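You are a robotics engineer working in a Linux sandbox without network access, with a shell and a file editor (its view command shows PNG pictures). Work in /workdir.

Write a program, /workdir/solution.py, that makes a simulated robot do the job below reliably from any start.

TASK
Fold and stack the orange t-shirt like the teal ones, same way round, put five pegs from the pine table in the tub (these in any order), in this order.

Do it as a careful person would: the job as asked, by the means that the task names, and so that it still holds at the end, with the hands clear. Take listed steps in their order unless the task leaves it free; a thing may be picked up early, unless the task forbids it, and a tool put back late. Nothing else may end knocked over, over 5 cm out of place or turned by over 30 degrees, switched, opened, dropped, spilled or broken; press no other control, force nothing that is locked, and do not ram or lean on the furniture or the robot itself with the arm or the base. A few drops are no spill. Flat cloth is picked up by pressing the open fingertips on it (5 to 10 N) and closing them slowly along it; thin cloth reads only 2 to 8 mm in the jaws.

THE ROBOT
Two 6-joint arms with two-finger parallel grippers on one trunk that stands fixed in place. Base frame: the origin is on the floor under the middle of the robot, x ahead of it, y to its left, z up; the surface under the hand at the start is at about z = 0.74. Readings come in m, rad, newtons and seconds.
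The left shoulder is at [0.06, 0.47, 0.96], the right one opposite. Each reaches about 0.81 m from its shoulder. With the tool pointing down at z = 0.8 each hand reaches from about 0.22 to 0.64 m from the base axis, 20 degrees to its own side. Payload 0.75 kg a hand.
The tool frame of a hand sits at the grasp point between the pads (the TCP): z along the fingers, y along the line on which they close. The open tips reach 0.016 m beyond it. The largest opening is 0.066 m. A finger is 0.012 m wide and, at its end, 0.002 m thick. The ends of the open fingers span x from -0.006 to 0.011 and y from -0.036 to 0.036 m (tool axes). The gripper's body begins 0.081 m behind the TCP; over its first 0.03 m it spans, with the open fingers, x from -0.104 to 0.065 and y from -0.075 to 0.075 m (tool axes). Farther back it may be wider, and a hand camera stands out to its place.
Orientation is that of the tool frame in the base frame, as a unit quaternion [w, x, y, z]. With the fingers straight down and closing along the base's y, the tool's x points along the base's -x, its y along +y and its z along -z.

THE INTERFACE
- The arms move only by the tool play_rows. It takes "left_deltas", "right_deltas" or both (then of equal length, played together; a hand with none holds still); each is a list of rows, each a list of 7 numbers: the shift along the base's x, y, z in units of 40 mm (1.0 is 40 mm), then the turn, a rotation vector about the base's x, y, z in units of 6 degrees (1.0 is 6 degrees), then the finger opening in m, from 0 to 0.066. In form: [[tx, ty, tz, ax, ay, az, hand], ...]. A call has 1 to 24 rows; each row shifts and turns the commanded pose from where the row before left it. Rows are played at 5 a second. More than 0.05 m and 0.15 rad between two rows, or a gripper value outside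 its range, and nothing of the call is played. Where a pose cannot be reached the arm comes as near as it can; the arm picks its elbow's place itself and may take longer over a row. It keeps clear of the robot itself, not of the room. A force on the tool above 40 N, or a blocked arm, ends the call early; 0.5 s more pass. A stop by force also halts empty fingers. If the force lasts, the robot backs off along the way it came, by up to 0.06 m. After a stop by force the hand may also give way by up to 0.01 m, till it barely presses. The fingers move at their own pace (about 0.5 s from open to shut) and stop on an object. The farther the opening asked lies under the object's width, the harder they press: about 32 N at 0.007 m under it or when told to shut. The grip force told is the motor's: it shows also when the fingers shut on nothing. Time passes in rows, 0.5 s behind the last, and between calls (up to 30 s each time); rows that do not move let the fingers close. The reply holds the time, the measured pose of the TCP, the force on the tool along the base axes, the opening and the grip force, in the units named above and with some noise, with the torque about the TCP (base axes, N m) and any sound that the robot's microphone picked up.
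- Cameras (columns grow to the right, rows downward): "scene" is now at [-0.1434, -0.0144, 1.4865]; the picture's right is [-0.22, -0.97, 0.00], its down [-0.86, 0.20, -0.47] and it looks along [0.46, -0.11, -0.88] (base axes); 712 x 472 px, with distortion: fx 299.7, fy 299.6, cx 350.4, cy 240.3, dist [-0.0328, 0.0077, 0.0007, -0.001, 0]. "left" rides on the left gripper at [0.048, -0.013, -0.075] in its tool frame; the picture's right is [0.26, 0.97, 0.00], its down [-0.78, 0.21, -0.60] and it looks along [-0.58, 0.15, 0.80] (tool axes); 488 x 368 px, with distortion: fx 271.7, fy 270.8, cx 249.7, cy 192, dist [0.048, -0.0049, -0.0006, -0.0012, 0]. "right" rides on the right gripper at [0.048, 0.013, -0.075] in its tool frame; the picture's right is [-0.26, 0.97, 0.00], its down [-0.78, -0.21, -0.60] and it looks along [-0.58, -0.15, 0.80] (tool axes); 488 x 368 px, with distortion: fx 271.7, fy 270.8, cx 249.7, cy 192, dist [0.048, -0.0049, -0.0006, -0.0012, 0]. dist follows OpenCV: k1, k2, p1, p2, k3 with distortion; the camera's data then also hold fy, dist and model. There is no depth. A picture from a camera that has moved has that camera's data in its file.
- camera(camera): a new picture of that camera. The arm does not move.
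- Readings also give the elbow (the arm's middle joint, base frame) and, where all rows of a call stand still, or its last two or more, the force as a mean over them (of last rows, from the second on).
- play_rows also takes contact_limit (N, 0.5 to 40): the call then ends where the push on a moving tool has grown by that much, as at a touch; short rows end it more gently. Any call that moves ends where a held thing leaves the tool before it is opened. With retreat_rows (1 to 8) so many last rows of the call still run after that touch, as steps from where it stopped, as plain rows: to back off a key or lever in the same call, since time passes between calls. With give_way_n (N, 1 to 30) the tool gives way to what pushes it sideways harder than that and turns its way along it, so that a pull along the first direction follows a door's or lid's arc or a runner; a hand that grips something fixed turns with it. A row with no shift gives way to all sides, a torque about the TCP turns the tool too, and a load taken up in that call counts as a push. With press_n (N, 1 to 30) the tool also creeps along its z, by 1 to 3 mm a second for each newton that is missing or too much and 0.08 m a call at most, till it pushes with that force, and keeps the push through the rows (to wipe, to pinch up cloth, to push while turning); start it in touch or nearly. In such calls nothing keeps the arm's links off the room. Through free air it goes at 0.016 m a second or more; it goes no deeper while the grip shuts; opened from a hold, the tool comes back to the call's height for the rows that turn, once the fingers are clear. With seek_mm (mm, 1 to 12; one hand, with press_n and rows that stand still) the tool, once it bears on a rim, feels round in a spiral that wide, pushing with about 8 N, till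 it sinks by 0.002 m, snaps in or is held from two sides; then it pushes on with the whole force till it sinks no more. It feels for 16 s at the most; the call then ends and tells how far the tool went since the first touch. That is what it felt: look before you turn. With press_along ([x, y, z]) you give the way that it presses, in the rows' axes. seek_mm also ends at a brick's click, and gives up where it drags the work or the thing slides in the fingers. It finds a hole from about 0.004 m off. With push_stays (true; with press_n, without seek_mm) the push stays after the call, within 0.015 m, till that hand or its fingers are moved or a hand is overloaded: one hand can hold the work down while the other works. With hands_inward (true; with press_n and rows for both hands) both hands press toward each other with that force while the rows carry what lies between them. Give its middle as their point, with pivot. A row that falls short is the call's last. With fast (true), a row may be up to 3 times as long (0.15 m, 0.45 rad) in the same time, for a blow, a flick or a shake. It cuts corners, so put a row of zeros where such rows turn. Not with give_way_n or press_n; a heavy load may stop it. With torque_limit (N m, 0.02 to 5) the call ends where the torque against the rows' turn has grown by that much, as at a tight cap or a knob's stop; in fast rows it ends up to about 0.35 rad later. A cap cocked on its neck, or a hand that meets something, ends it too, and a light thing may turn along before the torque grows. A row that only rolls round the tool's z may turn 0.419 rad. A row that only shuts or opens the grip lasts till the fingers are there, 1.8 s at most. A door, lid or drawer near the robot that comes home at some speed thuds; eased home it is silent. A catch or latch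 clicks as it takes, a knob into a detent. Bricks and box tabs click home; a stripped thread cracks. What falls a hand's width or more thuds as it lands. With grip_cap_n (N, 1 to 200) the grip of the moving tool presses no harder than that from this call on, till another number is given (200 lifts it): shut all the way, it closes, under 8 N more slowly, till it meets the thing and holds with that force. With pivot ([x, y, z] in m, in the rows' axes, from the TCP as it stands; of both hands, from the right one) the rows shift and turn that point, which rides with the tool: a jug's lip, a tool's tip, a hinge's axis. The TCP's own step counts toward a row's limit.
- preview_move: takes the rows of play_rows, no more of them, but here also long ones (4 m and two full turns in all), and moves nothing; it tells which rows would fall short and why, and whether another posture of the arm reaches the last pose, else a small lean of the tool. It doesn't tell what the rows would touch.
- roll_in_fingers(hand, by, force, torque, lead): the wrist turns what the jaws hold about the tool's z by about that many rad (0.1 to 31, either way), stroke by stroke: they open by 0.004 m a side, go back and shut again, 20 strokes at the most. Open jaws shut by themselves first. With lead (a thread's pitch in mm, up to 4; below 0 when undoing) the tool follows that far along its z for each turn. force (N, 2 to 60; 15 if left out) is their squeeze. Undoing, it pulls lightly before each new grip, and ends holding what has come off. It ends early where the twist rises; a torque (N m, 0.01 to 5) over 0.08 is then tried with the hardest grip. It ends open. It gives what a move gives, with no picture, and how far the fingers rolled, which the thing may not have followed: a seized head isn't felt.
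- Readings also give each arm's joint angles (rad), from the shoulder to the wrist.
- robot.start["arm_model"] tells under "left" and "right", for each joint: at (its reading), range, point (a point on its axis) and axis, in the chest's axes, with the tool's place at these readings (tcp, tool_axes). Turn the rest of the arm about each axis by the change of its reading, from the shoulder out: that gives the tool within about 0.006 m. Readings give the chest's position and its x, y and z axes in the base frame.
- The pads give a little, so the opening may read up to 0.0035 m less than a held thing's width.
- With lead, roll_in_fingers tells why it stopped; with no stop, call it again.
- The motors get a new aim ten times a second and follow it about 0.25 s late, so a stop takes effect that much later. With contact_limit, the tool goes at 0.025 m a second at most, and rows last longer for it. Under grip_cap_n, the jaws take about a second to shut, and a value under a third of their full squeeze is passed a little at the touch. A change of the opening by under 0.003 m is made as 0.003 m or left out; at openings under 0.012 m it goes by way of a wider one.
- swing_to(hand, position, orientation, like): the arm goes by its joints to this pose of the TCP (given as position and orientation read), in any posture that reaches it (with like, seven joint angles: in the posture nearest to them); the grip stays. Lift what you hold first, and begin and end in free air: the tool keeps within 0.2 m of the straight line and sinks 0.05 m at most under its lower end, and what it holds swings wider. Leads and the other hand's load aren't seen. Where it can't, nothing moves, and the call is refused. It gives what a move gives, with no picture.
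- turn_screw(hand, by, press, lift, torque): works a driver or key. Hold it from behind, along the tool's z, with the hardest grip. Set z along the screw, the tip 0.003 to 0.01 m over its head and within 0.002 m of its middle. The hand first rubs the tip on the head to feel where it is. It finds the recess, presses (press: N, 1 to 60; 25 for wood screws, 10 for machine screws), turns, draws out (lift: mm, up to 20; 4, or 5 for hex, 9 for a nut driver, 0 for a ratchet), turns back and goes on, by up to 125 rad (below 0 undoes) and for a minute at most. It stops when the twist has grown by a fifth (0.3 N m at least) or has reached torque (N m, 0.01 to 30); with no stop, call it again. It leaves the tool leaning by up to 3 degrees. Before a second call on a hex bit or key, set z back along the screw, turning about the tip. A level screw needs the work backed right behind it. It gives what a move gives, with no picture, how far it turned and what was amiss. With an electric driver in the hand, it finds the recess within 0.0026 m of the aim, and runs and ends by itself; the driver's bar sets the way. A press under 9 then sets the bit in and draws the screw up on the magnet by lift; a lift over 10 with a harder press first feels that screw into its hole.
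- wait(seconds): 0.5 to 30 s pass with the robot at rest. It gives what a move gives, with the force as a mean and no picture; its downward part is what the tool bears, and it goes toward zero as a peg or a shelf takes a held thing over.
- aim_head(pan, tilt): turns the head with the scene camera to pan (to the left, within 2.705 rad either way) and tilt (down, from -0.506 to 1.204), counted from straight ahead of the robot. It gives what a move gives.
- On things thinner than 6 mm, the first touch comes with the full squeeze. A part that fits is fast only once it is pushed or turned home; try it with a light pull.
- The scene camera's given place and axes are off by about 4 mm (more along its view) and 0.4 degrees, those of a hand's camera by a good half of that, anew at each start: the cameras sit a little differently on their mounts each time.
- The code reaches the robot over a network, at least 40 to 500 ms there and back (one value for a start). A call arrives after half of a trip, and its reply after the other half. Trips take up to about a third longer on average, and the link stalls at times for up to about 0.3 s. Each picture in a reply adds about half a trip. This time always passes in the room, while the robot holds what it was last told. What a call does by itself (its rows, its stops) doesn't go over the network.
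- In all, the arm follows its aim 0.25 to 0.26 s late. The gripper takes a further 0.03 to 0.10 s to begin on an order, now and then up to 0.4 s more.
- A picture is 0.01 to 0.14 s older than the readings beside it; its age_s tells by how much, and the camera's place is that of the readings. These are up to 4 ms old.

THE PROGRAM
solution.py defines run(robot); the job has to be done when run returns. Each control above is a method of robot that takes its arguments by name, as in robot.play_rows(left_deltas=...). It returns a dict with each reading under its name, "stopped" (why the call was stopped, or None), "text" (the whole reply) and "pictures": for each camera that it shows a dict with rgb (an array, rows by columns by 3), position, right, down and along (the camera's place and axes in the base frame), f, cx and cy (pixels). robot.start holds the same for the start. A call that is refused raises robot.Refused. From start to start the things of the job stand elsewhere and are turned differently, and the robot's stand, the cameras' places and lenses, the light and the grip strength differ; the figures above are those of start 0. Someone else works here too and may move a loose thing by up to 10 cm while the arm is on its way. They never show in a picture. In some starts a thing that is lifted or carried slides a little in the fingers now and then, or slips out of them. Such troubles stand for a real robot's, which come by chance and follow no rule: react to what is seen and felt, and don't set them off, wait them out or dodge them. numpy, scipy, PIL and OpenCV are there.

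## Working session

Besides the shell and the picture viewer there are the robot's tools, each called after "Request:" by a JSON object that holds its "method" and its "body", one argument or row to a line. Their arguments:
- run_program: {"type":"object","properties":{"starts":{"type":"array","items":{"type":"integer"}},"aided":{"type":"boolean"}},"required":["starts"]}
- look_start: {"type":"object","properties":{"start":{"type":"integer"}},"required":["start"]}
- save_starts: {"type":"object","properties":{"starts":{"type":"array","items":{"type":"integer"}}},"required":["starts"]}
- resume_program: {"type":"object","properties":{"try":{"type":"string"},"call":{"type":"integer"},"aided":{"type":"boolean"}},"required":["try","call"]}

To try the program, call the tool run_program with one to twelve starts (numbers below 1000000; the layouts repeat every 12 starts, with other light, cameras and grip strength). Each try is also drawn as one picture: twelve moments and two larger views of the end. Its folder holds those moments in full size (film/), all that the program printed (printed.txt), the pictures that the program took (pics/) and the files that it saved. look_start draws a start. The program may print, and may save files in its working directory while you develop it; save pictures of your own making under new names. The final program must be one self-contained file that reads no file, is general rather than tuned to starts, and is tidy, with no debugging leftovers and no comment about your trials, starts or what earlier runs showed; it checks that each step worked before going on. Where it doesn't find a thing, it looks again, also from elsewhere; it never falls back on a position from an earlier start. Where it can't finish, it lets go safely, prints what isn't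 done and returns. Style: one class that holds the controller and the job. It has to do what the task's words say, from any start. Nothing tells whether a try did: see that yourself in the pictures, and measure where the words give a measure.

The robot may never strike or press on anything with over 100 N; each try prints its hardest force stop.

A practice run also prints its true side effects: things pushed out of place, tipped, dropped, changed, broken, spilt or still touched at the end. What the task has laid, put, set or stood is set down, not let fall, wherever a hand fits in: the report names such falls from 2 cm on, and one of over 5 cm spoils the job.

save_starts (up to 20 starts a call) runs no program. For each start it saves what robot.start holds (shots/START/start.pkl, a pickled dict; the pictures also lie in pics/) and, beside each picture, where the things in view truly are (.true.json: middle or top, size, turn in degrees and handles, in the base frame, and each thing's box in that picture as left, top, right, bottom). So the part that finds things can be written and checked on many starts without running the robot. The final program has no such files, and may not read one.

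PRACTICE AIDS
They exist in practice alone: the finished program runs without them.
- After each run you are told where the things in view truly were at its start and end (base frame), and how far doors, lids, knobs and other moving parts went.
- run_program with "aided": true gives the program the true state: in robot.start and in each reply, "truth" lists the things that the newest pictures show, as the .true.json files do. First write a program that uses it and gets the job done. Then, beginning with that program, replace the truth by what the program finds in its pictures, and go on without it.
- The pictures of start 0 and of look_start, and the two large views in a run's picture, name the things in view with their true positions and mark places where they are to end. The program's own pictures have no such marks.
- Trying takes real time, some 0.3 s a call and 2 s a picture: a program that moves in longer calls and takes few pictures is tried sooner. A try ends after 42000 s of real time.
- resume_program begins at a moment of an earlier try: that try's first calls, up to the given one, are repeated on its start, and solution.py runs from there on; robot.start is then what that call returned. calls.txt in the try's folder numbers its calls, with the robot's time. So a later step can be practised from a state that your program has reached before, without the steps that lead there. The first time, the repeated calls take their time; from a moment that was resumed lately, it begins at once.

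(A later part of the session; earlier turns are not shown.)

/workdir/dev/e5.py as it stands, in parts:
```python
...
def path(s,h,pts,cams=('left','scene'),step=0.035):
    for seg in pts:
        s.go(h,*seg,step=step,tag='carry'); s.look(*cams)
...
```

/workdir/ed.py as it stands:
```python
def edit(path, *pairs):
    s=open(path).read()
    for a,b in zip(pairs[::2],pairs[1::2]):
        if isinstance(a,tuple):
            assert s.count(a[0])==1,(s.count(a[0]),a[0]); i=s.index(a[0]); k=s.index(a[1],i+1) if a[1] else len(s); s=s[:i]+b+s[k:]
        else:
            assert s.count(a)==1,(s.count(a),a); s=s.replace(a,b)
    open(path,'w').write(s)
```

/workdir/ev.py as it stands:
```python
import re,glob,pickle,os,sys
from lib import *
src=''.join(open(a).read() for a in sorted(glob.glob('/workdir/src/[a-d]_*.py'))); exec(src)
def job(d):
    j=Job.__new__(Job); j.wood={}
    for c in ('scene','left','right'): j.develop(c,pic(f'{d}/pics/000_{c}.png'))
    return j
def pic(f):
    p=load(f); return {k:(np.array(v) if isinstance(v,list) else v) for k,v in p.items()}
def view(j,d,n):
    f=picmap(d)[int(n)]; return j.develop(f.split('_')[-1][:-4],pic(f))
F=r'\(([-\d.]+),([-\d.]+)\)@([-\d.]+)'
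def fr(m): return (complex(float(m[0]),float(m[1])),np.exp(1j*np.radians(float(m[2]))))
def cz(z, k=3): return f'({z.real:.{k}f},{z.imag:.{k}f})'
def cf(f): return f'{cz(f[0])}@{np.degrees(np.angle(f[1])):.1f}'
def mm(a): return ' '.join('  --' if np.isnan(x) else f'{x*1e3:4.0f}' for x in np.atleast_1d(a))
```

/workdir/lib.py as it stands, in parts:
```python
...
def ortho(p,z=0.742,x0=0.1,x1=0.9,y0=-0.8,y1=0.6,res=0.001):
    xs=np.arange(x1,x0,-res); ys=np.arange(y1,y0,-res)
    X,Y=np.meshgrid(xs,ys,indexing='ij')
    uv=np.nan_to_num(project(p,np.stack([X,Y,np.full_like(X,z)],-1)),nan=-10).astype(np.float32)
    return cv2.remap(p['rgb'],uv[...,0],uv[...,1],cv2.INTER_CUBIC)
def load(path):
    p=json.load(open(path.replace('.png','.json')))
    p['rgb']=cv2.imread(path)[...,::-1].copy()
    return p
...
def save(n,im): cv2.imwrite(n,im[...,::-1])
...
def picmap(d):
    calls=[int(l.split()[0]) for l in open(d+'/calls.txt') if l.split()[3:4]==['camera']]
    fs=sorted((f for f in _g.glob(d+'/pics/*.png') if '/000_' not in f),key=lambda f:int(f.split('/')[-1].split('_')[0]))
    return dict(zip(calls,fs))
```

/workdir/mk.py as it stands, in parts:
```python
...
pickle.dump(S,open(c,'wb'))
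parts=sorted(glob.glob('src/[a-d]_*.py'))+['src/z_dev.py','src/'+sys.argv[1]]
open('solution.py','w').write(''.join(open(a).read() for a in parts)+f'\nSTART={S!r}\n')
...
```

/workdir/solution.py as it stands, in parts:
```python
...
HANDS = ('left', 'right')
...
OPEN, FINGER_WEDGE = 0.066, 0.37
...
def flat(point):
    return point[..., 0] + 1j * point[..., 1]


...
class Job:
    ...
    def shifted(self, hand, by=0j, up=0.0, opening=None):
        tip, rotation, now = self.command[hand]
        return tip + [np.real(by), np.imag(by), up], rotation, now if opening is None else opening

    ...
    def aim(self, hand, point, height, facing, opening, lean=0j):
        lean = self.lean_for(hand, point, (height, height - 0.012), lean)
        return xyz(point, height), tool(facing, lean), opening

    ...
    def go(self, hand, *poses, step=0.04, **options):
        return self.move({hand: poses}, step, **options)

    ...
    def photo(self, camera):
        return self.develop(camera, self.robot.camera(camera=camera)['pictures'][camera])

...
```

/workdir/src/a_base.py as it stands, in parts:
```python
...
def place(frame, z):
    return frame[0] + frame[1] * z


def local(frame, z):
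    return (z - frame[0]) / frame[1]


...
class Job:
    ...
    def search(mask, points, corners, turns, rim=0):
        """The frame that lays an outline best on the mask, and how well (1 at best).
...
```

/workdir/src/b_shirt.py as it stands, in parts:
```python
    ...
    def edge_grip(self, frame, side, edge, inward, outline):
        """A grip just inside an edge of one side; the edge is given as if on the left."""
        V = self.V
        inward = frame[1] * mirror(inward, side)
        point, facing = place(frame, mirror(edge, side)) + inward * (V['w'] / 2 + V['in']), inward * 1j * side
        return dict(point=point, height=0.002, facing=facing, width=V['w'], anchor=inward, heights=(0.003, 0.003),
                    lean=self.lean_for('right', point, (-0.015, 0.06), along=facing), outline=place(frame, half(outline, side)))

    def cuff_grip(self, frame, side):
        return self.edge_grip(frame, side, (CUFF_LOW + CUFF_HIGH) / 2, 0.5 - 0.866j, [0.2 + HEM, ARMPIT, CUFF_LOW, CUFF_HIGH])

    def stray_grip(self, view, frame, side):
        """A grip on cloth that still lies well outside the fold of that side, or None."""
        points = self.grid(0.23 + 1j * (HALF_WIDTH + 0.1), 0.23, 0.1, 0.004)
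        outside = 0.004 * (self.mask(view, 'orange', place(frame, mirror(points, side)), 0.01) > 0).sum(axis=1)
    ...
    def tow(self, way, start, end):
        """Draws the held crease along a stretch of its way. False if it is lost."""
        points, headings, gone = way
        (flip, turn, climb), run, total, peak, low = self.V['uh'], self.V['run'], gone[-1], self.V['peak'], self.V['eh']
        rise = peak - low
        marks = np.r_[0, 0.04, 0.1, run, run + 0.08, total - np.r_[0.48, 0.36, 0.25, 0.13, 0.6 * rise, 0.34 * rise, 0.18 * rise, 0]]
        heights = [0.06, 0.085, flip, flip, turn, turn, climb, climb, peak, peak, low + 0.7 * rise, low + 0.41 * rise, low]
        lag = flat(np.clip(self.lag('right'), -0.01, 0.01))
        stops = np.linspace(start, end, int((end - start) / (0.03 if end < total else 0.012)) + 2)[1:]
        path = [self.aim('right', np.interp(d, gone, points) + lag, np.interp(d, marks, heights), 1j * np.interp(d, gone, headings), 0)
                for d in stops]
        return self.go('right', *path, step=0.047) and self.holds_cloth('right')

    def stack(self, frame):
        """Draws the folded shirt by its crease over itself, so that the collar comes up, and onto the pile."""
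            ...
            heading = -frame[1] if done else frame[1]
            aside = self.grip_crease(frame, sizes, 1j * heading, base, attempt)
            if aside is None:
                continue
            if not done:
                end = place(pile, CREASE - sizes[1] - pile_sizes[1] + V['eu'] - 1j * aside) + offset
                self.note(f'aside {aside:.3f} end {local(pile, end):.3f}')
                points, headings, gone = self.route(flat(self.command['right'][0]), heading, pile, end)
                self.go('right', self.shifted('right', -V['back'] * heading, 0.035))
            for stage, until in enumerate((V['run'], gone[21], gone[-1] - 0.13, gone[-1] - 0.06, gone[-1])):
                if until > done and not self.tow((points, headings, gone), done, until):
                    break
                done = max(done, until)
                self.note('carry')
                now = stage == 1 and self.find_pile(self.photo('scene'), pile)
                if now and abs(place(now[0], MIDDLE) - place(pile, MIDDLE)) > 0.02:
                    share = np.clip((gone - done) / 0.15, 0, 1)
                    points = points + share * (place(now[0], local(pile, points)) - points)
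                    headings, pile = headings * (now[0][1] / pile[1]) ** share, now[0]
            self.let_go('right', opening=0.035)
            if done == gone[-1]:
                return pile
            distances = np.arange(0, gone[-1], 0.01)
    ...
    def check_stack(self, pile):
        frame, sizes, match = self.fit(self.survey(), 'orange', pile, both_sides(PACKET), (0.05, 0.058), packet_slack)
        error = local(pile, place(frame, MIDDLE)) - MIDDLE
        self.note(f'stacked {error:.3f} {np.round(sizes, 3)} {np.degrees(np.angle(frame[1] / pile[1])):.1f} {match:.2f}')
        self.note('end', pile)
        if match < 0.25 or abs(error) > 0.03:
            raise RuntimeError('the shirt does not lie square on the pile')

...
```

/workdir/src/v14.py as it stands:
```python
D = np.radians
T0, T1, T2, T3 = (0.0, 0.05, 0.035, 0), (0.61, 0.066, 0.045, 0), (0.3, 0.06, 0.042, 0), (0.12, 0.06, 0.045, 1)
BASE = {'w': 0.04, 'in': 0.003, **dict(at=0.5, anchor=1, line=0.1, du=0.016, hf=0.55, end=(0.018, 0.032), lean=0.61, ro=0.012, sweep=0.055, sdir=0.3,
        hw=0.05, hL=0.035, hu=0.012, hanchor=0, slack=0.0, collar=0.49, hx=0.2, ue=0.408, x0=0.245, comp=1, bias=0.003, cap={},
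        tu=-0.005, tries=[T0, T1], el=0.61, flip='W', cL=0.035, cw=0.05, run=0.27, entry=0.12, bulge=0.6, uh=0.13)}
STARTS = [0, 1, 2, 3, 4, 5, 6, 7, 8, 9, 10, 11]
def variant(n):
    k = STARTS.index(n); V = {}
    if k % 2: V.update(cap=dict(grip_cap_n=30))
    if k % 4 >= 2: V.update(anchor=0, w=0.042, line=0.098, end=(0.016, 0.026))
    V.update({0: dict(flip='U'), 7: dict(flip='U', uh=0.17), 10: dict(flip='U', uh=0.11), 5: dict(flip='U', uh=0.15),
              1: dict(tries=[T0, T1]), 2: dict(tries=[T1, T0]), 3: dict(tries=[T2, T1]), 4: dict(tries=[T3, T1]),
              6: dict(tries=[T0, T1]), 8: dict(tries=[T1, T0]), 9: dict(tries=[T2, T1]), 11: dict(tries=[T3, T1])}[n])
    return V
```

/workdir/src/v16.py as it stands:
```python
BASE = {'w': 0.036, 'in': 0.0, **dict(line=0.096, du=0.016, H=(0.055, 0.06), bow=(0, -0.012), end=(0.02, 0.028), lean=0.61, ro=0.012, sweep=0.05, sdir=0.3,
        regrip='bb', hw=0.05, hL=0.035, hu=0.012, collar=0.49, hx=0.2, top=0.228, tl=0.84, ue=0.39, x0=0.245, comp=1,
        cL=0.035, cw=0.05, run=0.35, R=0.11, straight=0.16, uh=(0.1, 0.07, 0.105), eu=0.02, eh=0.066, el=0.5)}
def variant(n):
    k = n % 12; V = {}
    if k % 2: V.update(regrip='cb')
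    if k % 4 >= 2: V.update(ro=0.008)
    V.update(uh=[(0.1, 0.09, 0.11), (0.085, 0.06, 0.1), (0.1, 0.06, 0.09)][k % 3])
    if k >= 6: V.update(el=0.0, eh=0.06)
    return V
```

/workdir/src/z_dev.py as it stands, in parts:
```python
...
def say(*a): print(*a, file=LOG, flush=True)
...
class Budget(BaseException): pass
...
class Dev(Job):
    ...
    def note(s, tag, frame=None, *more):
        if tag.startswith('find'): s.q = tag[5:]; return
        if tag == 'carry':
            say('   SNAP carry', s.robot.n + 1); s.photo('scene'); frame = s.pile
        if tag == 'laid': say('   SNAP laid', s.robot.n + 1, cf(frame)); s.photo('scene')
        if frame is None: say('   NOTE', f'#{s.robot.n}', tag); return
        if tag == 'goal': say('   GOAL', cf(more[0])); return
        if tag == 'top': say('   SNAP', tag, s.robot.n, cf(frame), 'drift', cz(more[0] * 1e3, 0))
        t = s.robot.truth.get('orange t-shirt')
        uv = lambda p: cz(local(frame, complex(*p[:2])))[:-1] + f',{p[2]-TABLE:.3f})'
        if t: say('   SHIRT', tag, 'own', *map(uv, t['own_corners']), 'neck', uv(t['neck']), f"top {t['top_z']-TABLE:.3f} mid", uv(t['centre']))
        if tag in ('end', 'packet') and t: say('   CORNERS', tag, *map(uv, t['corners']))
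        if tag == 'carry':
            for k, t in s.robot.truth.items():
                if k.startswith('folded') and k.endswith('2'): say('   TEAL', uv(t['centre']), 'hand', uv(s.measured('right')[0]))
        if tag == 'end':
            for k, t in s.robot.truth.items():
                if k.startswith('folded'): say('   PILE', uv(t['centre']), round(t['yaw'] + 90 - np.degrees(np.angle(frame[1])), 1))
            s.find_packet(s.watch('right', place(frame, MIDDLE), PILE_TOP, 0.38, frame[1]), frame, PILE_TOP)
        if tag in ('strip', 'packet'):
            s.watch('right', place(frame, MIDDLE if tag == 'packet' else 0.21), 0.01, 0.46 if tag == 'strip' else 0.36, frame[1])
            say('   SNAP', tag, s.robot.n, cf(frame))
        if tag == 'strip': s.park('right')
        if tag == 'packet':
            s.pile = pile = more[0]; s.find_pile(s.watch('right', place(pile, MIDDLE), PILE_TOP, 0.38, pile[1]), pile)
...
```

```bash
cd /workdir; python3 rep.py 019 end; for s in $(seq 24 35); do echo $s $(head -1 runs/019_start$s/log.txt | cut -d' ' -f2-) $(grep TEAL runs/019_start$s/log.txt | awk '{print $2}' | sed 's/,0.031)//'); done; cat sn.py; RES=0.0012 python3 sn.py /tmp/e.png 019 all end 4
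```

```text
24 pile 9,-3 1.2 edges near/far/r/l 16,-5,9,2 rot -1 size 194,182 top 45 hem-neck -22,-15 neck v -2 |  [6.0, -11.0] 0.84 0.84
25 pile -1,5 2.0 edges near/far/r/l 18,-14,7,6 rot 6 size 183,188 top 53 hem-neck -12,-29 neck v 25 |  [3.0, -9.0] 0.85 0.92
26 pile -9,9 2.2 edges near/far/r/l 23,-7,-2,-2 rot -3 size 185,189 top 59 hem-neck -2,-22 neck v 16 |  [10.0, -12.0] 0.80 0.85
27 pile -5,-0 0.8 edges near/far/r/l 11,-15,-13,-29 rot -11 size 189,173 top 35 hem-neck 6,-30 neck v -40 |  [3.0, -10.0] 0.80 0.90
28 pile 6,-16 -0.2 edges near/far/r/l 7,-10,10,-0 rot 1 size 198,179 top 49 hem-neck -20,-15 neck v 7 |  [-1.0, -10.0] 0.80 0.87
29 pile -6,12 1.0 edges near/far/r/l 47,-18,-9,-18 rot -7 size 149,179 top 64 hem-neck 11,-42 neck v -25 |  [21.0, -9.0] 0.90 0.79
30 pile -4,-5 1.6 edges near/far/r/l 15,-5,9,-0 rot 0 size 194,180 top 40 hem-neck -30,-35 neck v 8 |  [2.0, -9.0] 0.84 0.76
31 pile -9,9 0.8 edges near/far/r/l 9,-16,-2,-4 rot -10 size 189,187 top 38 hem-neck -8,-31 neck v -24 |  [7.0, -9.0] 0.84 0.90
32 pile 8,3 1.8 edges near/far/r/l 12,-7,6,4 rot -2 size 195,187 top 48 hem-neck -38,-20 neck v 4 |  [4.0, -8.0] 0.87 0.87
33 pile 12,8 2.0 edges near/far/r/l -0,-23,-4,-15 rot -6 size 191,178 top 48 hem-neck -3,-30 neck v -21 |  [-3.0, -10.0] 0.78 0.92
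34 pile 5,11 1.2 edges near/far/r/l 7,-17,7,-1 rot 1 size 191,181 top 44 hem-neck -1,-28 neck v 6 |  [4.0, -9.0] 0.81 0.90
35 pile 6,-0 1.9 edges near/far/r/l 11,-3,8,7 rot -1 size 201,188 top 33 hem-neck -11,-25 neck v 13 |  [5.0, -7.0] 0.87 0.94
24 {'peak': 0.13, 'hs': 0.04} (0.347,-0.003 (0.347,-0.003 (0.347,-0.003 (0.347,-0.003 (0.347,-0.003
25 {'peak': 0.15, 'hs': 0.04} (0.337,0.005 (0.337,0.005 (0.337,0.005 (0.337,0.005 (0.337,0.005
26 {'peak': 0.17} (0.329,0.009 (0.329,0.009 (0.329,0.009 (0.329,0.009 (0.329,0.009
27 {'peak': 0.13} (0.333,-0.000 (0.333,-0.000 (0.333,-0.000 (0.333,-0.000 (0.333,-0.000
28 {'peak': 0.15, 'hs': 0.04} (0.344,-0.016 (0.344,-0.016 (0.344,-0.016 (0.344,-0.016 (0.344,-0.016
29 {'peak': 0.17, 'hs': 0.04} (0.332,0.012 (0.332,0.012 (0.332,0.012 (0.332,0.012 (0.332,0.012
30 {'peak': 0.13} (0.335,-0.006 (0.335,-0.006 (0.334,-0.005 (0.334,-0.005 (0.334,-0.005
31 {'peak': 0.15} (0.329,0.009 (0.329,0.009 (0.329,0.009 (0.329,0.009 (0.329,0.009
32 {'peak': 0.17, 'hs': 0.04} (0.346,0.003 (0.346,0.003 (0.346,0.003 (0.346,0.003 (0.346,0.003
33 {'peak': 0.13, 'hs': 0.04} (0.350,0.008 (0.350,0.008 (0.350,0.008 (0.350,0.008 (0.350,0.008
34 {'peak': 0.15} (0.342,0.011 (0.342,0.011 (0.342,0.011 (0.342,0.011 (0.342,0.011
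35 {'peak': 0.17} (0.345,-0.001 (0.345,-0.001 (0.345,-0.001 (0.344,-0.000 (0.344,-0.000
# sn.py out prefix starts tags cols : rectified hand-camera views at SNAP strip/packet and the end (with the pile's outline)
import sys,glob,re,os
from lib import *
out,pre,starts,tags,cols=sys.argv[1:6]; cols=int(cols); res=float(os.environ.get('RES',0.0013)); ims=[]
sts=starts.split(',') if starts!='all' else sorted((d.split('start')[1] for d in glob.glob(f'runs/{pre}_start*')),key=int)
for st in sts:
    d=f'runs/{pre}_start{st}'; L=open(d+'/log.txt').read()
    for tag in tags.split(','):
        F=r'\(([-\d.]+),([-\d.]+)\)@([-\d.]+)'
        u0,u1,vv=(-0.04,0.49,0.15) if tag=='strip' else (0.17,0.5,0.15)
        m=re.findall(rf'SNAP {tag} (\d+) '+F,L); z=0.752
        if tag=='end':
            a=re.findall(r'FIND #\d+ right teal '+F,L); b=re.findall(r'FIND #(\d+) right orange',L); z=0.795
            m=[(b[-1],*a[0])] if a and b else []
        if not m: ims.append(np.zeros((int((u1-u0)/res),int(2*vv/res),3),np.uint8)); continue
        n,x,y,a=m[-1]; a=np.radians(float(a)); p=load(picmap(d)[int(n)]); o=np.array([float(x),float(y)]); u=np.array([np.cos(a),np.sin(a)])
        im=ortho_frame(p,o,u,z,u0,u1,-vv,vv,res).astype(np.float32); im=np.clip(im*200/np.percentile(im[...,0],90),0,255).astype(np.uint8)
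        if tag=='end':
            P=np.array([[0.223,.0945],[.433,.0945],[.452,.055],[.435,0],[.452,-.055],[.433,-.0945],[.223,-.0945]])
            cv2.polylines(im,[np.round(np.c_[(vv-P[:,1])/res,(u1-P[:,0])/res]).astype(np.int32)],True,(0,255,255),1)
        cv2.putText(im,st,(3,14),0,0.5,(0,0,255),2); ims.append(im)
H=max(i.shape[0] for i in ims); W=max(i.shape[1] for i in ims)
ims=[np.pad(i,((0,H+2-i.shape[0]),(0,W+2-i.shape[1]),(0,0))) for i in ims]
while len(ims)%cols: ims.append(np.zeros_like(ims[0]))
save(out,np.vstack([np.hstack(ims[i:i+cols]) for i in range(0,len(ims),cols)]))
```

View /tmp/e.png

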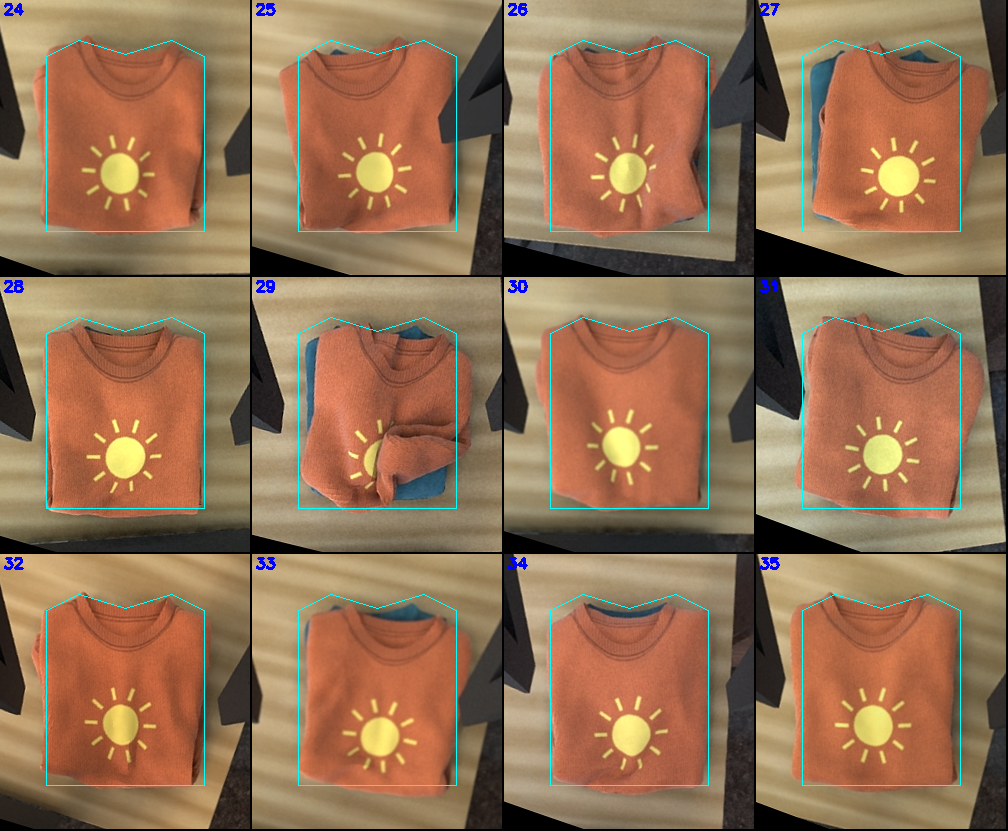

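```bash
cd /workdir; cat carry.py; python3 carry.py 019 25,27,29,31,35; for s in 25 27 29 31 35; do echo $s; grep -E "SHIRT carry|TEAL" runs/019_start$s/log.txt | sed -E 's/.*neck/neck/; s/.*hand/hand/' | paste - - ; done
```

```text
import sys; sys.path.insert(0,'/workdir')
from ev import *
rows=[]
for n in sys.argv[2].split(','):
    d=f'runs/{sys.argv[1]}_start{n}'; L=open(d+'/log.txt').read(); pm=picmap(d); row=[]
    for m in re.finditer(r'tip=\[([-\d.]+),([-\d.]+),([-\d.]+)\].*\n(?: +!!.*\n)* +SNAP carry (\d+)',L):
        x,y=float(m[1]),float(m[2]); x+=0.08*(len(row)>1)-0.05*(len(row)==0); y+=0.08*(len(row)==1)
        im=ortho(load(pm[int(m[4])]),0.785,x-0.2,x+0.2,y-0.22,y+0.22,0.0022)[:180,:198]; im=np.clip(im*(200/np.percentile(im[...,0],90)),0,255).astype(np.uint8)
        cv2.putText(im,f'{n} h{m[3]}',(4,16),0,0.5,(0,255,0),1); row.append(im)
    rows.append(np.hstack(row))
save('/tmp/a.png',np.vstack([np.hstack(rows[i:i+2]) for i in range(0,len(rows),2)]))
25
neck (0.548,0.452,0.002) top 0.109 mid (0.635,0.452,0.037)	hand (0.679,0.446,0.094)
neck (0.640,0.153,0.002) top 0.097 mid (0.645,0.045,0.029)	hand (0.631,-0.017,0.082)
neck (0.519,0.025,0.002) top 0.161 mid (0.435,0.006,0.070)	hand (0.375,0.002,0.147)
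neck (0.456,0.025,0.036) top 0.166 mid (0.357,0.012,0.082)	hand (0.292,0.006,0.152)
neck (0.435,0.030,0.043) top 0.106 mid (0.326,0.011,0.056)	hand (0.234,0.005,0.066)
27
neck (0.387,0.390,0.002) top 0.135 mid (0.363,0.395,0.049)	hand (0.406,0.396,0.107)
neck (0.512,0.239,0.002) top 0.110 mid (0.573,0.156,0.038)	hand (0.600,0.099,0.089)
neck (0.504,-0.047,0.002) top 0.139 mid (0.419,-0.045,0.063)	hand (0.350,-0.028,0.126)
neck (0.455,-0.057,0.034) top 0.142 mid (0.365,-0.025,0.073)	hand (0.297,0.008,0.129)
neck (0.423,-0.040,0.045) top 0.081 mid (0.321,-0.021,0.057)	hand (0.235,0.008,0.069)
29
neck (0.421,0.409,0.002) top 0.120 mid (0.504,0.419,0.040)	hand (0.555,0.430,0.105)
neck (0.598,0.192,0.002) top 0.111 mid (0.629,0.093,0.032)	hand (0.645,0.037,0.093)
neck (0.475,-0.007,0.008) top 0.188 mid (0.410,-0.000,0.089)	hand (0.362,0.019,0.171)
neck (0.441,-0.022,0.043) top 0.188 mid (0.346,-0.001,0.090)	hand (0.298,0.012,0.172)
neck (0.423,-0.017,0.055) top 0.106 mid (0.317,0.003,0.058)	hand (0.235,0.015,0.072)
31
neck (0.378,0.550,0.002) top 0.122 mid (0.456,0.563,0.042)	hand (0.505,0.571,0.106)
neck (0.615,0.192,0.002) top 0.115 mid (0.625,0.086,0.037)	hand (0.631,0.029,0.095)
neck (0.499,-0.020,0.002) top 0.167 mid (0.416,-0.001,0.074)	hand (0.361,0.014,0.148)
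neck (0.446,-0.021,0.040) top 0.170 mid (0.349,0.004,0.083)	hand (0.293,0.015,0.151)
neck (0.426,-0.015,0.043) top 0.099 mid (0.317,0.005,0.055)	hand (0.233,0.019,0.069)
35
neck (0.586,0.393,0.002) top 0.123 mid (0.585,0.403,0.045)	hand (0.638,0.391,0.104)
neck (0.643,0.184,0.002) top 0.107 mid (0.650,0.074,0.034)	hand (0.651,0.013,0.093)
neck (0.512,0.001,0.002) top 0.178 mid (0.429,0.009,0.084)	hand (0.377,0.020,0.167)
neck (0.464,0.007,0.036) top 0.178 mid (0.361,0.009,0.088)	hand (0.307,0.010,0.167)
neck (0.449,0.013,0.043) top 0.088 mid (0.333,0.010,0.055)	hand (0.243,0.015,0.070)Traceback (most recent call last):
  File "/workdir/carry.py", line 11, in <module>
    save('/tmp/a.png',np.vstack([np.hstack(rows[i:i+2]) for i in range(0,len(rows),2)]))
                      ~~~~~~~~~^^^^^^^^^^^^^^^^^^^^^^^^^^^^^^^^^^^^^^^^^^^^^^^^^^^^^^^^
    return _nx.concatenate(arrs, 0, dtype=dtype, casting=casting)
           ~~~~~~~~~~~~~~~^^^^^^^^^^^^^^^^^^^^^^^^^^^^^^^^^^^^^^^
ValueError: all the input array dimensions except for the concatenation axis must match exactly, but along dimension 1, the array at index 0 has size 1980 and the array at index 2 has size 990
```

View /tmp/a.png

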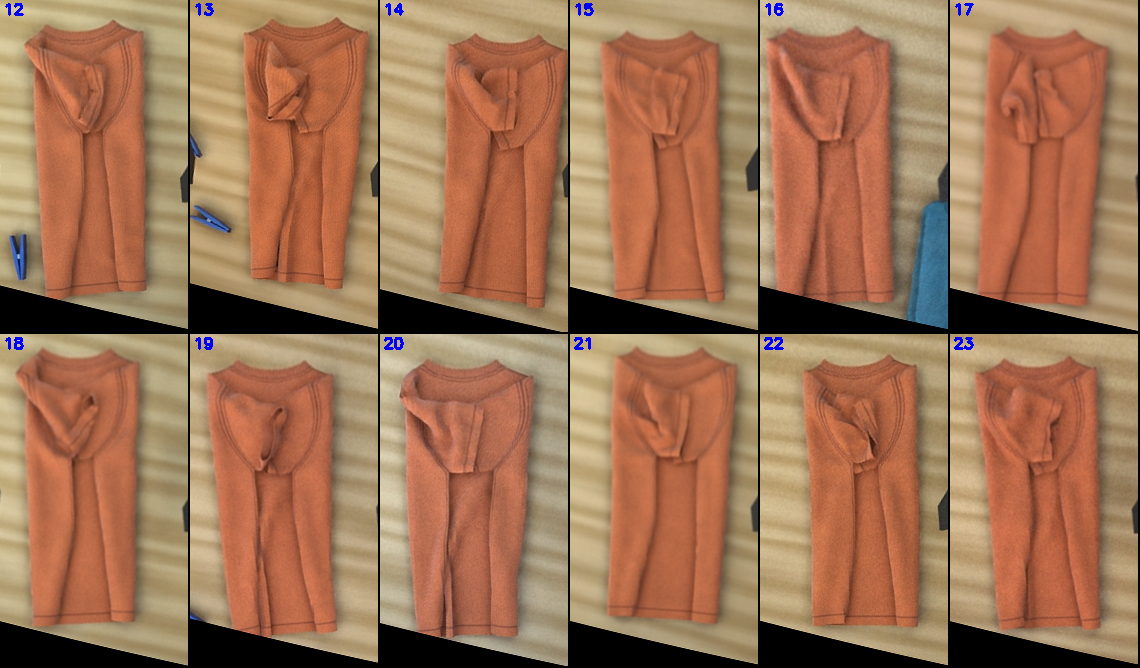

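```bash
cd /workdir; sed -i 's/^save.*/save("\/tmp\/a.png",np.vstack(rows))/' carry.py; python3 carry.py 019 25,26,27,29,31; for s in $(seq 24 35); do echo $s $(grep -E "SHIRT carry|TEAL" runs/019_start$s/log.txt | tail -8 | sed -E 's/.*neck \(([^,]*,[^,]*),.*/n \1/; s/.*hand \(([^,]*,[^,]*),.*/h \1 |/'); done
```

```text
24 n 0.675,0.164 h 0.665,0.000 | n 0.540,-0.015 h 0.383,0.008 | n 0.478,-0.005 h 0.312,0.005 | n 0.450,-0.005 h 0.253,0.005 |
25 n 0.640,0.153 h 0.631,-0.017 | n 0.519,0.025 h 0.375,0.002 | n 0.456,0.025 h 0.292,0.006 | n 0.435,0.030 h 0.234,0.005 |
26 n 0.620,0.175 h 0.652,0.034 | n 0.481,0.011 h 0.363,0.017 | n 0.440,0.022 h 0.294,0.011 | n 0.427,0.025 h 0.230,0.013 |
27 n 0.512,0.239 h 0.600,0.099 | n 0.504,-0.047 h 0.350,-0.028 | n 0.455,-0.057 h 0.297,0.008 | n 0.423,-0.040 h 0.235,0.008 |
28 n 0.598,0.034 h 0.481,-0.062 | n 0.504,-0.029 h 0.374,-0.003 | n 0.463,-0.018 h 0.307,-0.004 | n 0.437,-0.009 h 0.242,-0.005 |
29 n 0.598,0.192 h 0.645,0.037 | n 0.475,-0.007 h 0.362,0.019 | n 0.441,-0.022 h 0.298,0.012 | n 0.423,-0.017 h 0.235,0.015 |
30 n 0.615,0.188 h 0.685,0.029 | n 0.529,-0.011 h 0.372,0.000 | n 0.465,-0.002 h 0.301,0.004 | n 0.441,0.003 h 0.239,0.002 |
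31 n 0.615,0.192 h 0.631,0.029 | n 0.499,-0.020 h 0.361,0.014 | n 0.446,-0.021 h 0.293,0.015 | n 0.426,-0.015 h 0.233,0.019 |
32 n 0.657,0.129 h 0.607,-0.043 | n 0.510,0.004 h 0.377,0.006 | n 0.461,0.005 h 0.307,0.002 | n 0.450,0.007 h 0.243,0.006 |
33 n 0.590,0.204 h 0.650,0.066 | n 0.512,-0.023 h 0.374,-0.004 | n 0.468,-0.025 h 0.314,0.011 | n 0.434,-0.013 h 0.249,0.014 |
34 n 0.619,0.169 h 0.660,0.017 | n 0.506,0.012 h 0.371,0.018 | n 0.455,0.019 h 0.298,0.014 | n 0.426,0.016 h 0.238,0.018 |
35 n 0.643,0.184 h 0.651,0.013 | n 0.512,0.001 h 0.377,0.020 | n 0.464,0.007 h 0.307,0.010 | n 0.449,0.013 h 0.243,0.015 |
```

View /tmp/a.png

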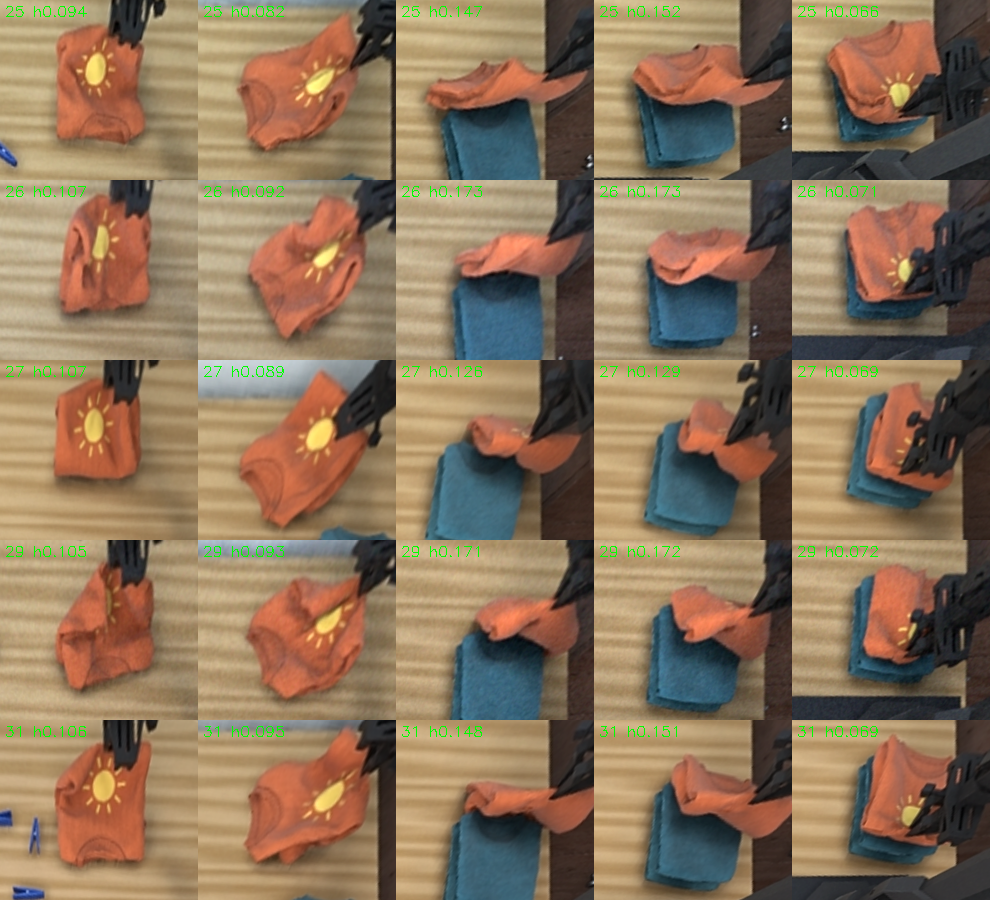

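```bash
cd /workdir; cat > flip.py <<'EOF'
import sys; sys.path.insert(0,'/workdir')
from ev import *
ims=[]; K=int(os.environ.get('K',0))
for d in sum((sorted(glob.glob(f'runs/{p}_start*'),key=lambda s:int(s.split('start')[1])) for p in sys.argv[1:]),[]):
    n=d.split('start')[1]; L=open(d+'/log.txt').read(); pm=picmap(d)
    ms=list(re.finditer(r'tip=\[([-\d.]+),([-\d.]+),([-\d.]+)\].* L=(\d+).* o=([\d.]+).*\n(?: +!!.*\n)* +SNAP carry (\d+)',L))
    if len(ms)<=K: ims.append(np.zeros((150,150,3),np.uint8)); continue
    m=ms[K]; x,y=float(m[1])-0.05,float(m[2])
    im=ortho(load(pm[int(m[6])]),0.785,x-0.155,x+0.155,y-0.155,y+0.155,0.002)[:150,:150]; im=np.clip(im*(200/np.percentile(im[...,0],90)),0,255).astype(np.uint8)
    cv2.putText(im,f'{n} L{m[4]} o{m[5]}',(2,145),0,0.42,(0,0,255),1); ims.append(im)
while len(ims)%6: ims.append(np.zeros_like(ims[0]))
save('/tmp/a.png',np.vstack([np.hstack(ims[i:i+6]) for i in range(0,len(ims),6)]))
EOF
sed -i '1a import os' flip.py; python3 flip.py 016 017 019; cat dev/v16/v16.py
```

```text
cat: dev/v16/v16.py: No such file or directory
```

View /tmp/a.png

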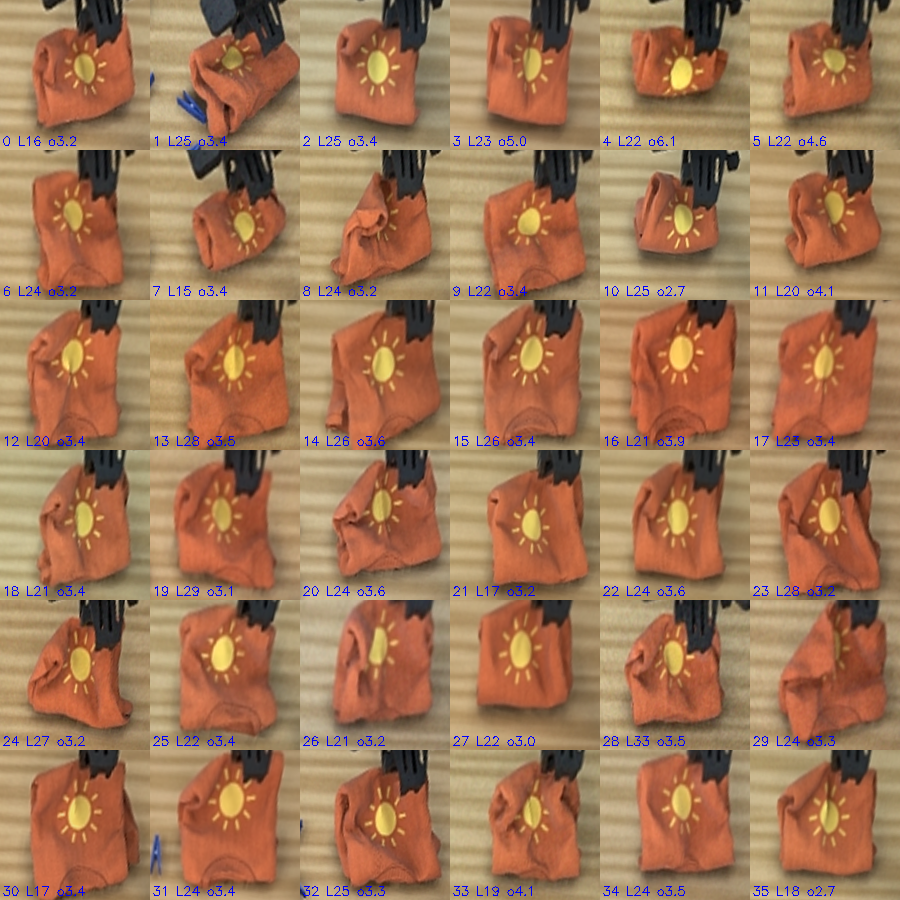

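```bash
cd /workdir; tail -n 8 src/v14.py src/v15.py src/v16.py | cut -c1-220; cat > t6.py <<'EOF'
from ev import *
P=lambda l:[np.array(eval(x)) for x in re.findall(r'\([-\d.]+,[-\d.]+,[-\d.]+\)',l)]
T={}
for d in sorted(sum((glob.glob(f'runs/{p}_*') for p in sys.argv[1:]),[]),key=lambda s:(s[:8],int(s.split('start')[1]))):
    L=open(d+'/log.txt').read().split('\n'); g=lambda k:[l for l in L if k in l]; n=int(d.split('start')[1])
    if not g('SHIRT end'): T.setdefault(n%12,[]).append('      -      '); continue
    pile=fr(re.search(F,g('scene teal')[0]).groups())
    ks=[k for k,l in enumerate(L) if 'SNAP carry' in l]
    tip=lambda k:local(pile,complex(*eval(re.search(r'tip=(\S+)',[l for l in L[:k] if ' r tip' in l][-1])[1])[:2]))
    neck=lambda k:complex(*P(L[k+1])[4][:2])
    a=lambda k:np.degrees(np.angle(neck(k)-tip(k)))
    T.setdefault(n%12,[f'{place(pile,.3375):.2f} {np.degrees(np.angle(pile[1])):3.0f}']).append(f'{a(ks[0])%360+np.degrees(np.angle(pile[1])):4.0f} {a(ks[1]):4.0f} {neck(ks[2]).imag*1e3-tip(ks[-1]).imag*1e3:4.0f} {(neck(ks[-1])-tip(ks[-1])).imag*1e3:4.0f}')
for k in sorted(T): print(k,' | '.join(T[k]))
EOF
python3 t6.py 016 017 019
```

```text
==> src/v14.py <==
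def variant(n):
    k = STARTS.index(n); V = {}
    if k % 2: V.update(cap=dict(grip_cap_n=30))
    if k % 4 >= 2: V.update(anchor=0, w=0.042, line=0.098, end=(0.016, 0.026))
    V.update({0: dict(flip='U'), 7: dict(flip='U', uh=0.17), 10: dict(flip='U', uh=0.11), 5: dict(flip='U', uh=0.15),
              1: dict(tries=[T0, T1]), 2: dict(tries=[T1, T0]), 3: dict(tries=[T2, T1]), 4: dict(tries=[T3, T1]),
              6: dict(tries=[T0, T1]), 8: dict(tries=[T1, T0]), 9: dict(tries=[T2, T1]), 11: dict(tries=[T3, T1])}[n])
    return V

==> src/v15.py <==
BASE = {'w': 0.04, 'in': 0.003, **dict(at=0.5, anchor=1, line=0.098, du=0.016, H=(0.05, 0.05), bow=(0, 0), end=(0.02, 0.032), lean=0.61, ro=0.012, sweep=0.055, sdir=0.3,
        cap={}, sl={}, only='shirt', stop='sides')}
def variant(n):
    k = [0, 1, 2, 3, 4, 5, 6, 7, 8, 9, 10, 11].index(n); V = {}
    H = [0.035, 0.05, 0.065]
    V.update(H=(H[k % 3], H[(k + 1) % 3]), bow=([0, -0.025][k // 3 % 2], [-0.025, 0][k // 3 % 2]))
    if k >= 6: V.update(w=0.032)
    return V

==> src/v16.py <==
        cL=0.035, cw=0.05, run=0.35, R=0.11, straight=0.16, uh=(0.1, 0.07, 0.105), eu=0.02, eh=0.066, el=0.5)}
def variant(n):
    k = n % 12; V = {}
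    if k % 2: V.update(regrip='cb')
    if k % 4 >= 2: V.update(ro=0.008)
    V.update(uh=[(0.1, 0.09, 0.11), (0.085, 0.06, 0.1), (0.1, 0.06, 0.09)][k % 3])
    if k >= 6: V.update(el=0.0, eh=0.06)
    return V
0 0.35-0.61j  -1 |  203   91    3   11 |  181   91    1    1 |  219   87  -20  -10
1 0.36-0.66j   8 |  217   86   12   -6 |  192   84   53   42 |  185   87   21   26
2 0.37-0.50j   3 |  206   91   -8   -5 |  191   95   60   45 |  187  103   -2   12
3 0.48-0.53j -10 |  187  110  -16  -22 |  185  103   38   12 |  185  122  -55  -48
4 0.34-0.40j  -4 |    7   -4  -90  -28 |  181   17   10   13 |  197   39  -24   -4
5 0.37-0.53j  -4 |  171   97  -26   15 |  164  102   34   32 |  184  107  -22  -32
6 0.34-0.50j   0 |  187   90  -19  -15 |  183   67   -1   24 |  187  114  -13    1
7 0.35-0.65j  -8 |  307  101  -43   -3 |  200   90   -3    6 |  182   95  -40  -35
8 0.37-0.64j  17 |  177   67   -8   -8 |  189   70   32   29 |  201   74   -3    0
9 0.39-0.44j  10 |  187   82   -9    3 |  191   98   33   16 |  192  113  -36  -26
10 0.37-0.57j   2 |  349   76  -33    4 |  197   83   12   15 |  200  105   -7   -3
11 0.40-0.59j  13 |  230   85   -2    7 |  192   72    5    3 |  190   92  -14   -2
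```

```bash
cd /workdir; cat > /tmp/e.py <<'EOF'
import sys; sys.path.insert(0,'/workdir')
from ed import edit
edit('src/b_shirt.py',
("        (flip, turn, climb), run, total, peak","        return self.go('right', *path, step=0.047) and self.holds_cloth"),
"""        V = self.V
        (turn, climb), run, total, peak, low = V['uh'], V['run'], gone[-1], V['peak'], V['eh']
        rise = peak - low
        marks = np.r_[V['fd'], run + 0.08, total - np.r_[0.48, 0.36, 0.25, 0.13, 0.6 * rise, 0.34 * rise, 0.18 * rise, 0]]
        heights = [*V['fh'], turn, turn, climb, climb, peak, peak, low + 0.7 * rise, low + 0.41 * rise, low]
        lag = flat(np.clip(self.lag('right'), -0.01, 0.01))
        path = []
        for d in np.linspace(start, end, int((end - start) / (0.03 if end < total else 0.012)) + 2)[1:]:
            heading = np.interp(d, gone, headings)
            twist, lean = (np.interp(d, [*V['fd'], run + 0.08], [*V[k], 0]) for k in ('ft', 'fl'))
            path.append(self.aim('right', np.interp(d, gone, points) + lag, np.interp(d, marks, heights), 1j * heading * np.exp(1j * twist), 0, lean * heading))
""",
"self.go('right', self.shifted('right', -V['back'] * heading, 0.035))","self.go('right', self.shifted('right', -V['back'] * heading, V['fh'][0] - 0.025))",
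"(V['run'], gone[21], gone[-1] - 0.13, gone[-1] - 0.06, gone[-1])):","(*V['snaps'], V['run'], gone[21], *(gone[-1] - np.array(V['late'])), gone[-1])):",
"now = stage == 1 and","now = until == gone[21] and")
edit('src/z_dev.py',
"s.photo('scene'); frame = s.pile\n","""s.photo('scene'); frame = s.pile; s.count += 1
            if s.V['snaps'] and s.count <= len(s.V['snaps']) + 1: say('   SNAP side', s.robot.n + 1); s.photo('left')
            if s.count == s.V.get('quit'): raise Budget()
""",
"    V = {}\n","""    V = {}; count = 0
    def again(s):
        s.adrift = set(HANDS); s.check_stack(s.stack((0.06 - 0.2j, 1 + 0j)))
    def grip_crease(s, frame, *a):
        if s.V['snaps']: s.go('left', s.aim('left', place(frame, 0.38 + 0.25j), 0.1, -1j, OPEN, -0.35j))
        return super().grip_crease(frame, *a)
""")
EOF
python3 /tmp/e.py
cat > src/v19.py <<'EOF'
BASE = {'w': 0.036, 'in': 0.0, **dict(line=(0.095, 0.101), du=0.016, H=(0.055, 0.06), bow=(0, -0.012), end=(0.027, 0.028), lean=0.61, ro=0.012, sweep=0.04, sdir=0.3,
        hw=0.05, hL=0.035, hu=0.012, collar=0.49, hx=0.2, top=0.228, tl=0.84, ue=0.355, x0=0.243, comp=1, hs=0.04, hv=-0.004,
        run=0.35, R=0.11, trail=0.124, straight=0.16, uh=(0.095, 0.11), eu=0.005, eh=0.065, back=0.0, th=0.004, peak=0.135,
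        fd=(0, 0.04, 0.1, 0.2, 0.35), fh=(0.06, 0.085, 0.11, 0.11, 0.11), ft=(0,) * 5, fl=(0,) * 5, snaps=(), late=(0.38, 0.31, 0.24, 0.17, 0.06))}
def variant(n):
    return {}
EOF
cat > rs.sh <<'EOF'
#!/bin/bash
# rs.sh base "dict args": builds solution.py for a resumed try
(cat src/$1; echo "def variant(n): return dict($2)") > src/vr.py; python3 mk.py vr.py
EOF
chmod +x rs.sh; ./rs.sh v19.py "only='again', snaps=(0.01,0.06,0.12,0.18,0.26)"; for s in 26 27 29 31; do grep -B3 "SHIRT packet" runs/019_start$s/log.txt | grep "scene orange"; done; grep -B3 "SHIRT packet" runs/016_start8/log.txt | grep "scene orange"; n=$(grep -B3 "SHIRT packet" runs/019_start29/log.txt | grep "scene orange" | grep -o '#[0-9]*' | tr -d '#'); sed -n "$((n-3)),$((n+1))p" runs/019_start29/calls.txt | cut -c1-120
```

```text
   FIND #86 scene orange (0.040,-0.223)@7.7 mid (0.374,-0.178) [10.0, -12.0] 0.80 0.85
   FIND #83 scene orange (0.042,-0.206)@5.6 mid (0.378,-0.173) [3.0, -10.0] 0.80 0.90
   FIND #69 scene orange (0.042,-0.204)@6.5 mid (0.377,-0.165) [21.0, -9.0] 0.90 0.79
   FIND #77 scene orange (0.042,-0.219)@9.3 mid (0.375,-0.164) [7.0, -9.0] 0.84 0.90
   FIND #75 scene orange (0.058,-0.242)@9.2 mid (0.391,-0.188) [7.0, -14.0] 0.78 0.89
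66 105.4 s play_rows
67 106.6 s play_rows
68 110.8 s play_rows
69 110.9 s camera
70 113.6 s play_rows
```

```bash
cd /workdir; python3 rep.py 019 top; python3 rep.py 019 side | cut -c1-200; RES=0.0018 python3 sn.py /tmp/e.png 019 all strip,packet 8
```

```text
24 true -17,-2 seen  (-15,-4) [15, 26] neck 448,-6 | hem-neck -7,-53 -2,76 neck 442,-11 corners 239,-94 435,-102 446,84 239,85
25 true -15,-16 seen  (-21,-14) [8, 21] neck 433,-4 | hem-neck -81,-71 -59,60 neck 436,-6 corners 236,-98 424,-103 427,94 231,81
26 true -15,-10 seen  (-17,-7) [21, 29] neck 426,9 | hem-neck -88,-70 -76,66 neck 424,9 corners 227,-91 410,-92 415,110 236,108
27 true -10,-4 seen  (-12,-4) [16, 25] neck 433,-3 | hem-neck -78,-60 -60,53 neck 433,1 corners 229,-86 417,-96 430,91 235,92
28 true -15,-21 seen  (-14,-19) [17, 23] neck 449,-12 | hem-neck -89,-80 -90,58 neck 444,-17 corners 241,-101 436,-108 436,71 234,77
29 true -5,-3 seen  (-8,-2) [22, 23] neck 428,18 | hem-neck -33,-78 -20,79 neck 435,16 corners 236,-94 420,-102 429,111 234,114
30 true -19,-19 seen  (-20,-15) [23, 28] neck 439,-11 | hem-neck -81,-86 -78,69 neck 440,-16 corners 239,-94 432,-107 430,86 232,83
31 true -11,0 seen  (-13,1) [22, 28] neck 432,5 | hem-neck -85,-77 -66,63 neck 433,3 corners 234,-91 421,-95 422,102 230,99
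32 true -16,-1 seen  (-18,-2) [14, 24] neck 440,3 | hem-neck -65,-64 -26,53 neck 441,-2 corners 243,-96 429,-99 433,89 230,93
33 true -36,-14 seen  (-37,-12) [9, 22] neck 453,11 | hem-neck -40,-63 -57,61 neck 446,9 corners 249,-87 435,-91 442,90 251,97
34 true -13,-10 seen  (-11,-6) [3, 15] neck 442,7 | hem-neck -102,-53 -83,47 neck 441,-2 corners 246,-85 422,-99 436,100 240,101
35 true -30,9 seen  (-30,9) [14, 23] neck 448,-2 | hem-neck -87,-61 -74,39 neck 447,-3 corners 244,-98 439,-94 440,90 233,93
24 | z26/27 o12.3 si [-3,-11,0] hem -62,164 cuff 59,249 neck 446,-3 | z27/3 o12.3 si [0,-8,-22] hem -69,72 cuff 37,-38 neck 448,-6
25 | z24/15 o12.3 si [-3,12,0] hem -89,163 cuff 49,246 neck 431,3 | z27/29 o11.8 si [6,-18,0] hem -70,74 cuff 40,-30 neck 434,-5
26 | z19/21 o12.4 si [8,12,0] hem -96,170 cuff 40,254 neck 422,3 | z27/3 o12.0 si [8,-10,-11] hem -70,89 cuff 47,-28 neck 426,8
27 | z24/27 o13.3 si [6,-1,0] hem -94,164 cuff 42,244 neck 426,-10 | z27/29 o11.8 si [2,-14,-11] hem -70,63 cuff 51,-6 neck 432,-2
28 | z28/27 o12.1 si [-7,-17,0] hem -73,154 cuff 46,240 neck 445,-13 | z29/3 o12.1 si [-4,-2,-23] hem -87,42 cuff 18,-23 neck 447,-11
29 | z21/25 o11.7 si [23,-2,0] hem -91,170 cuff 14,257 neck 429,4 | z28/3 o12.0 si [13,-2,0] hem -79,92 cuff 24,32 neck 429,16
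30 | z21/24 o12.2 si [4,-27,0] hem -115,159 cuff 26,241 neck 429,-13 | z29/34 o12.2 si [6,-23,-17] hem -120,57 cuff 46,10 neck 440,-12
31 | z27/24 o12.4 si [9,-8,0] hem -73,173 cuff 46,254 neck 428,0 | z27/29 o11.5 si [3,-3,-10] hem -72,92 cuff 43,-21 neck 431,6
32 | z23/16 o12.2 si [5,-8,0] hem -79,165 cuff 50,252 neck 439,-0 | z27/3 o11.5 si [2,-5,-14] hem -78,78 cuff 49,-23 neck 441,3
33 | z24/27 o12.2 si [1,-18,0] hem -64,173 cuff 61,262 neck 450,10 | z29/31 o12.2 si [1,-15,-22] hem -65,74 cuff 57,-3 neck 452,11
34 | z26/27 o12.1 si [7,-12,0] hem -71,172 cuff 53,256 neck 436,5 | z28/3 o12.1 si [8,-24,-17] hem -61,59 cuff 48,28 neck 441,3
35 | z19/19 o12.2 si [-3,5,0] hem -82,166 cuff 57,251 neck 442,-0 | z26/29 o11.9 si [-0,-8,-19] hem -71,48 cuff 35,-40 neck 448,-1
```

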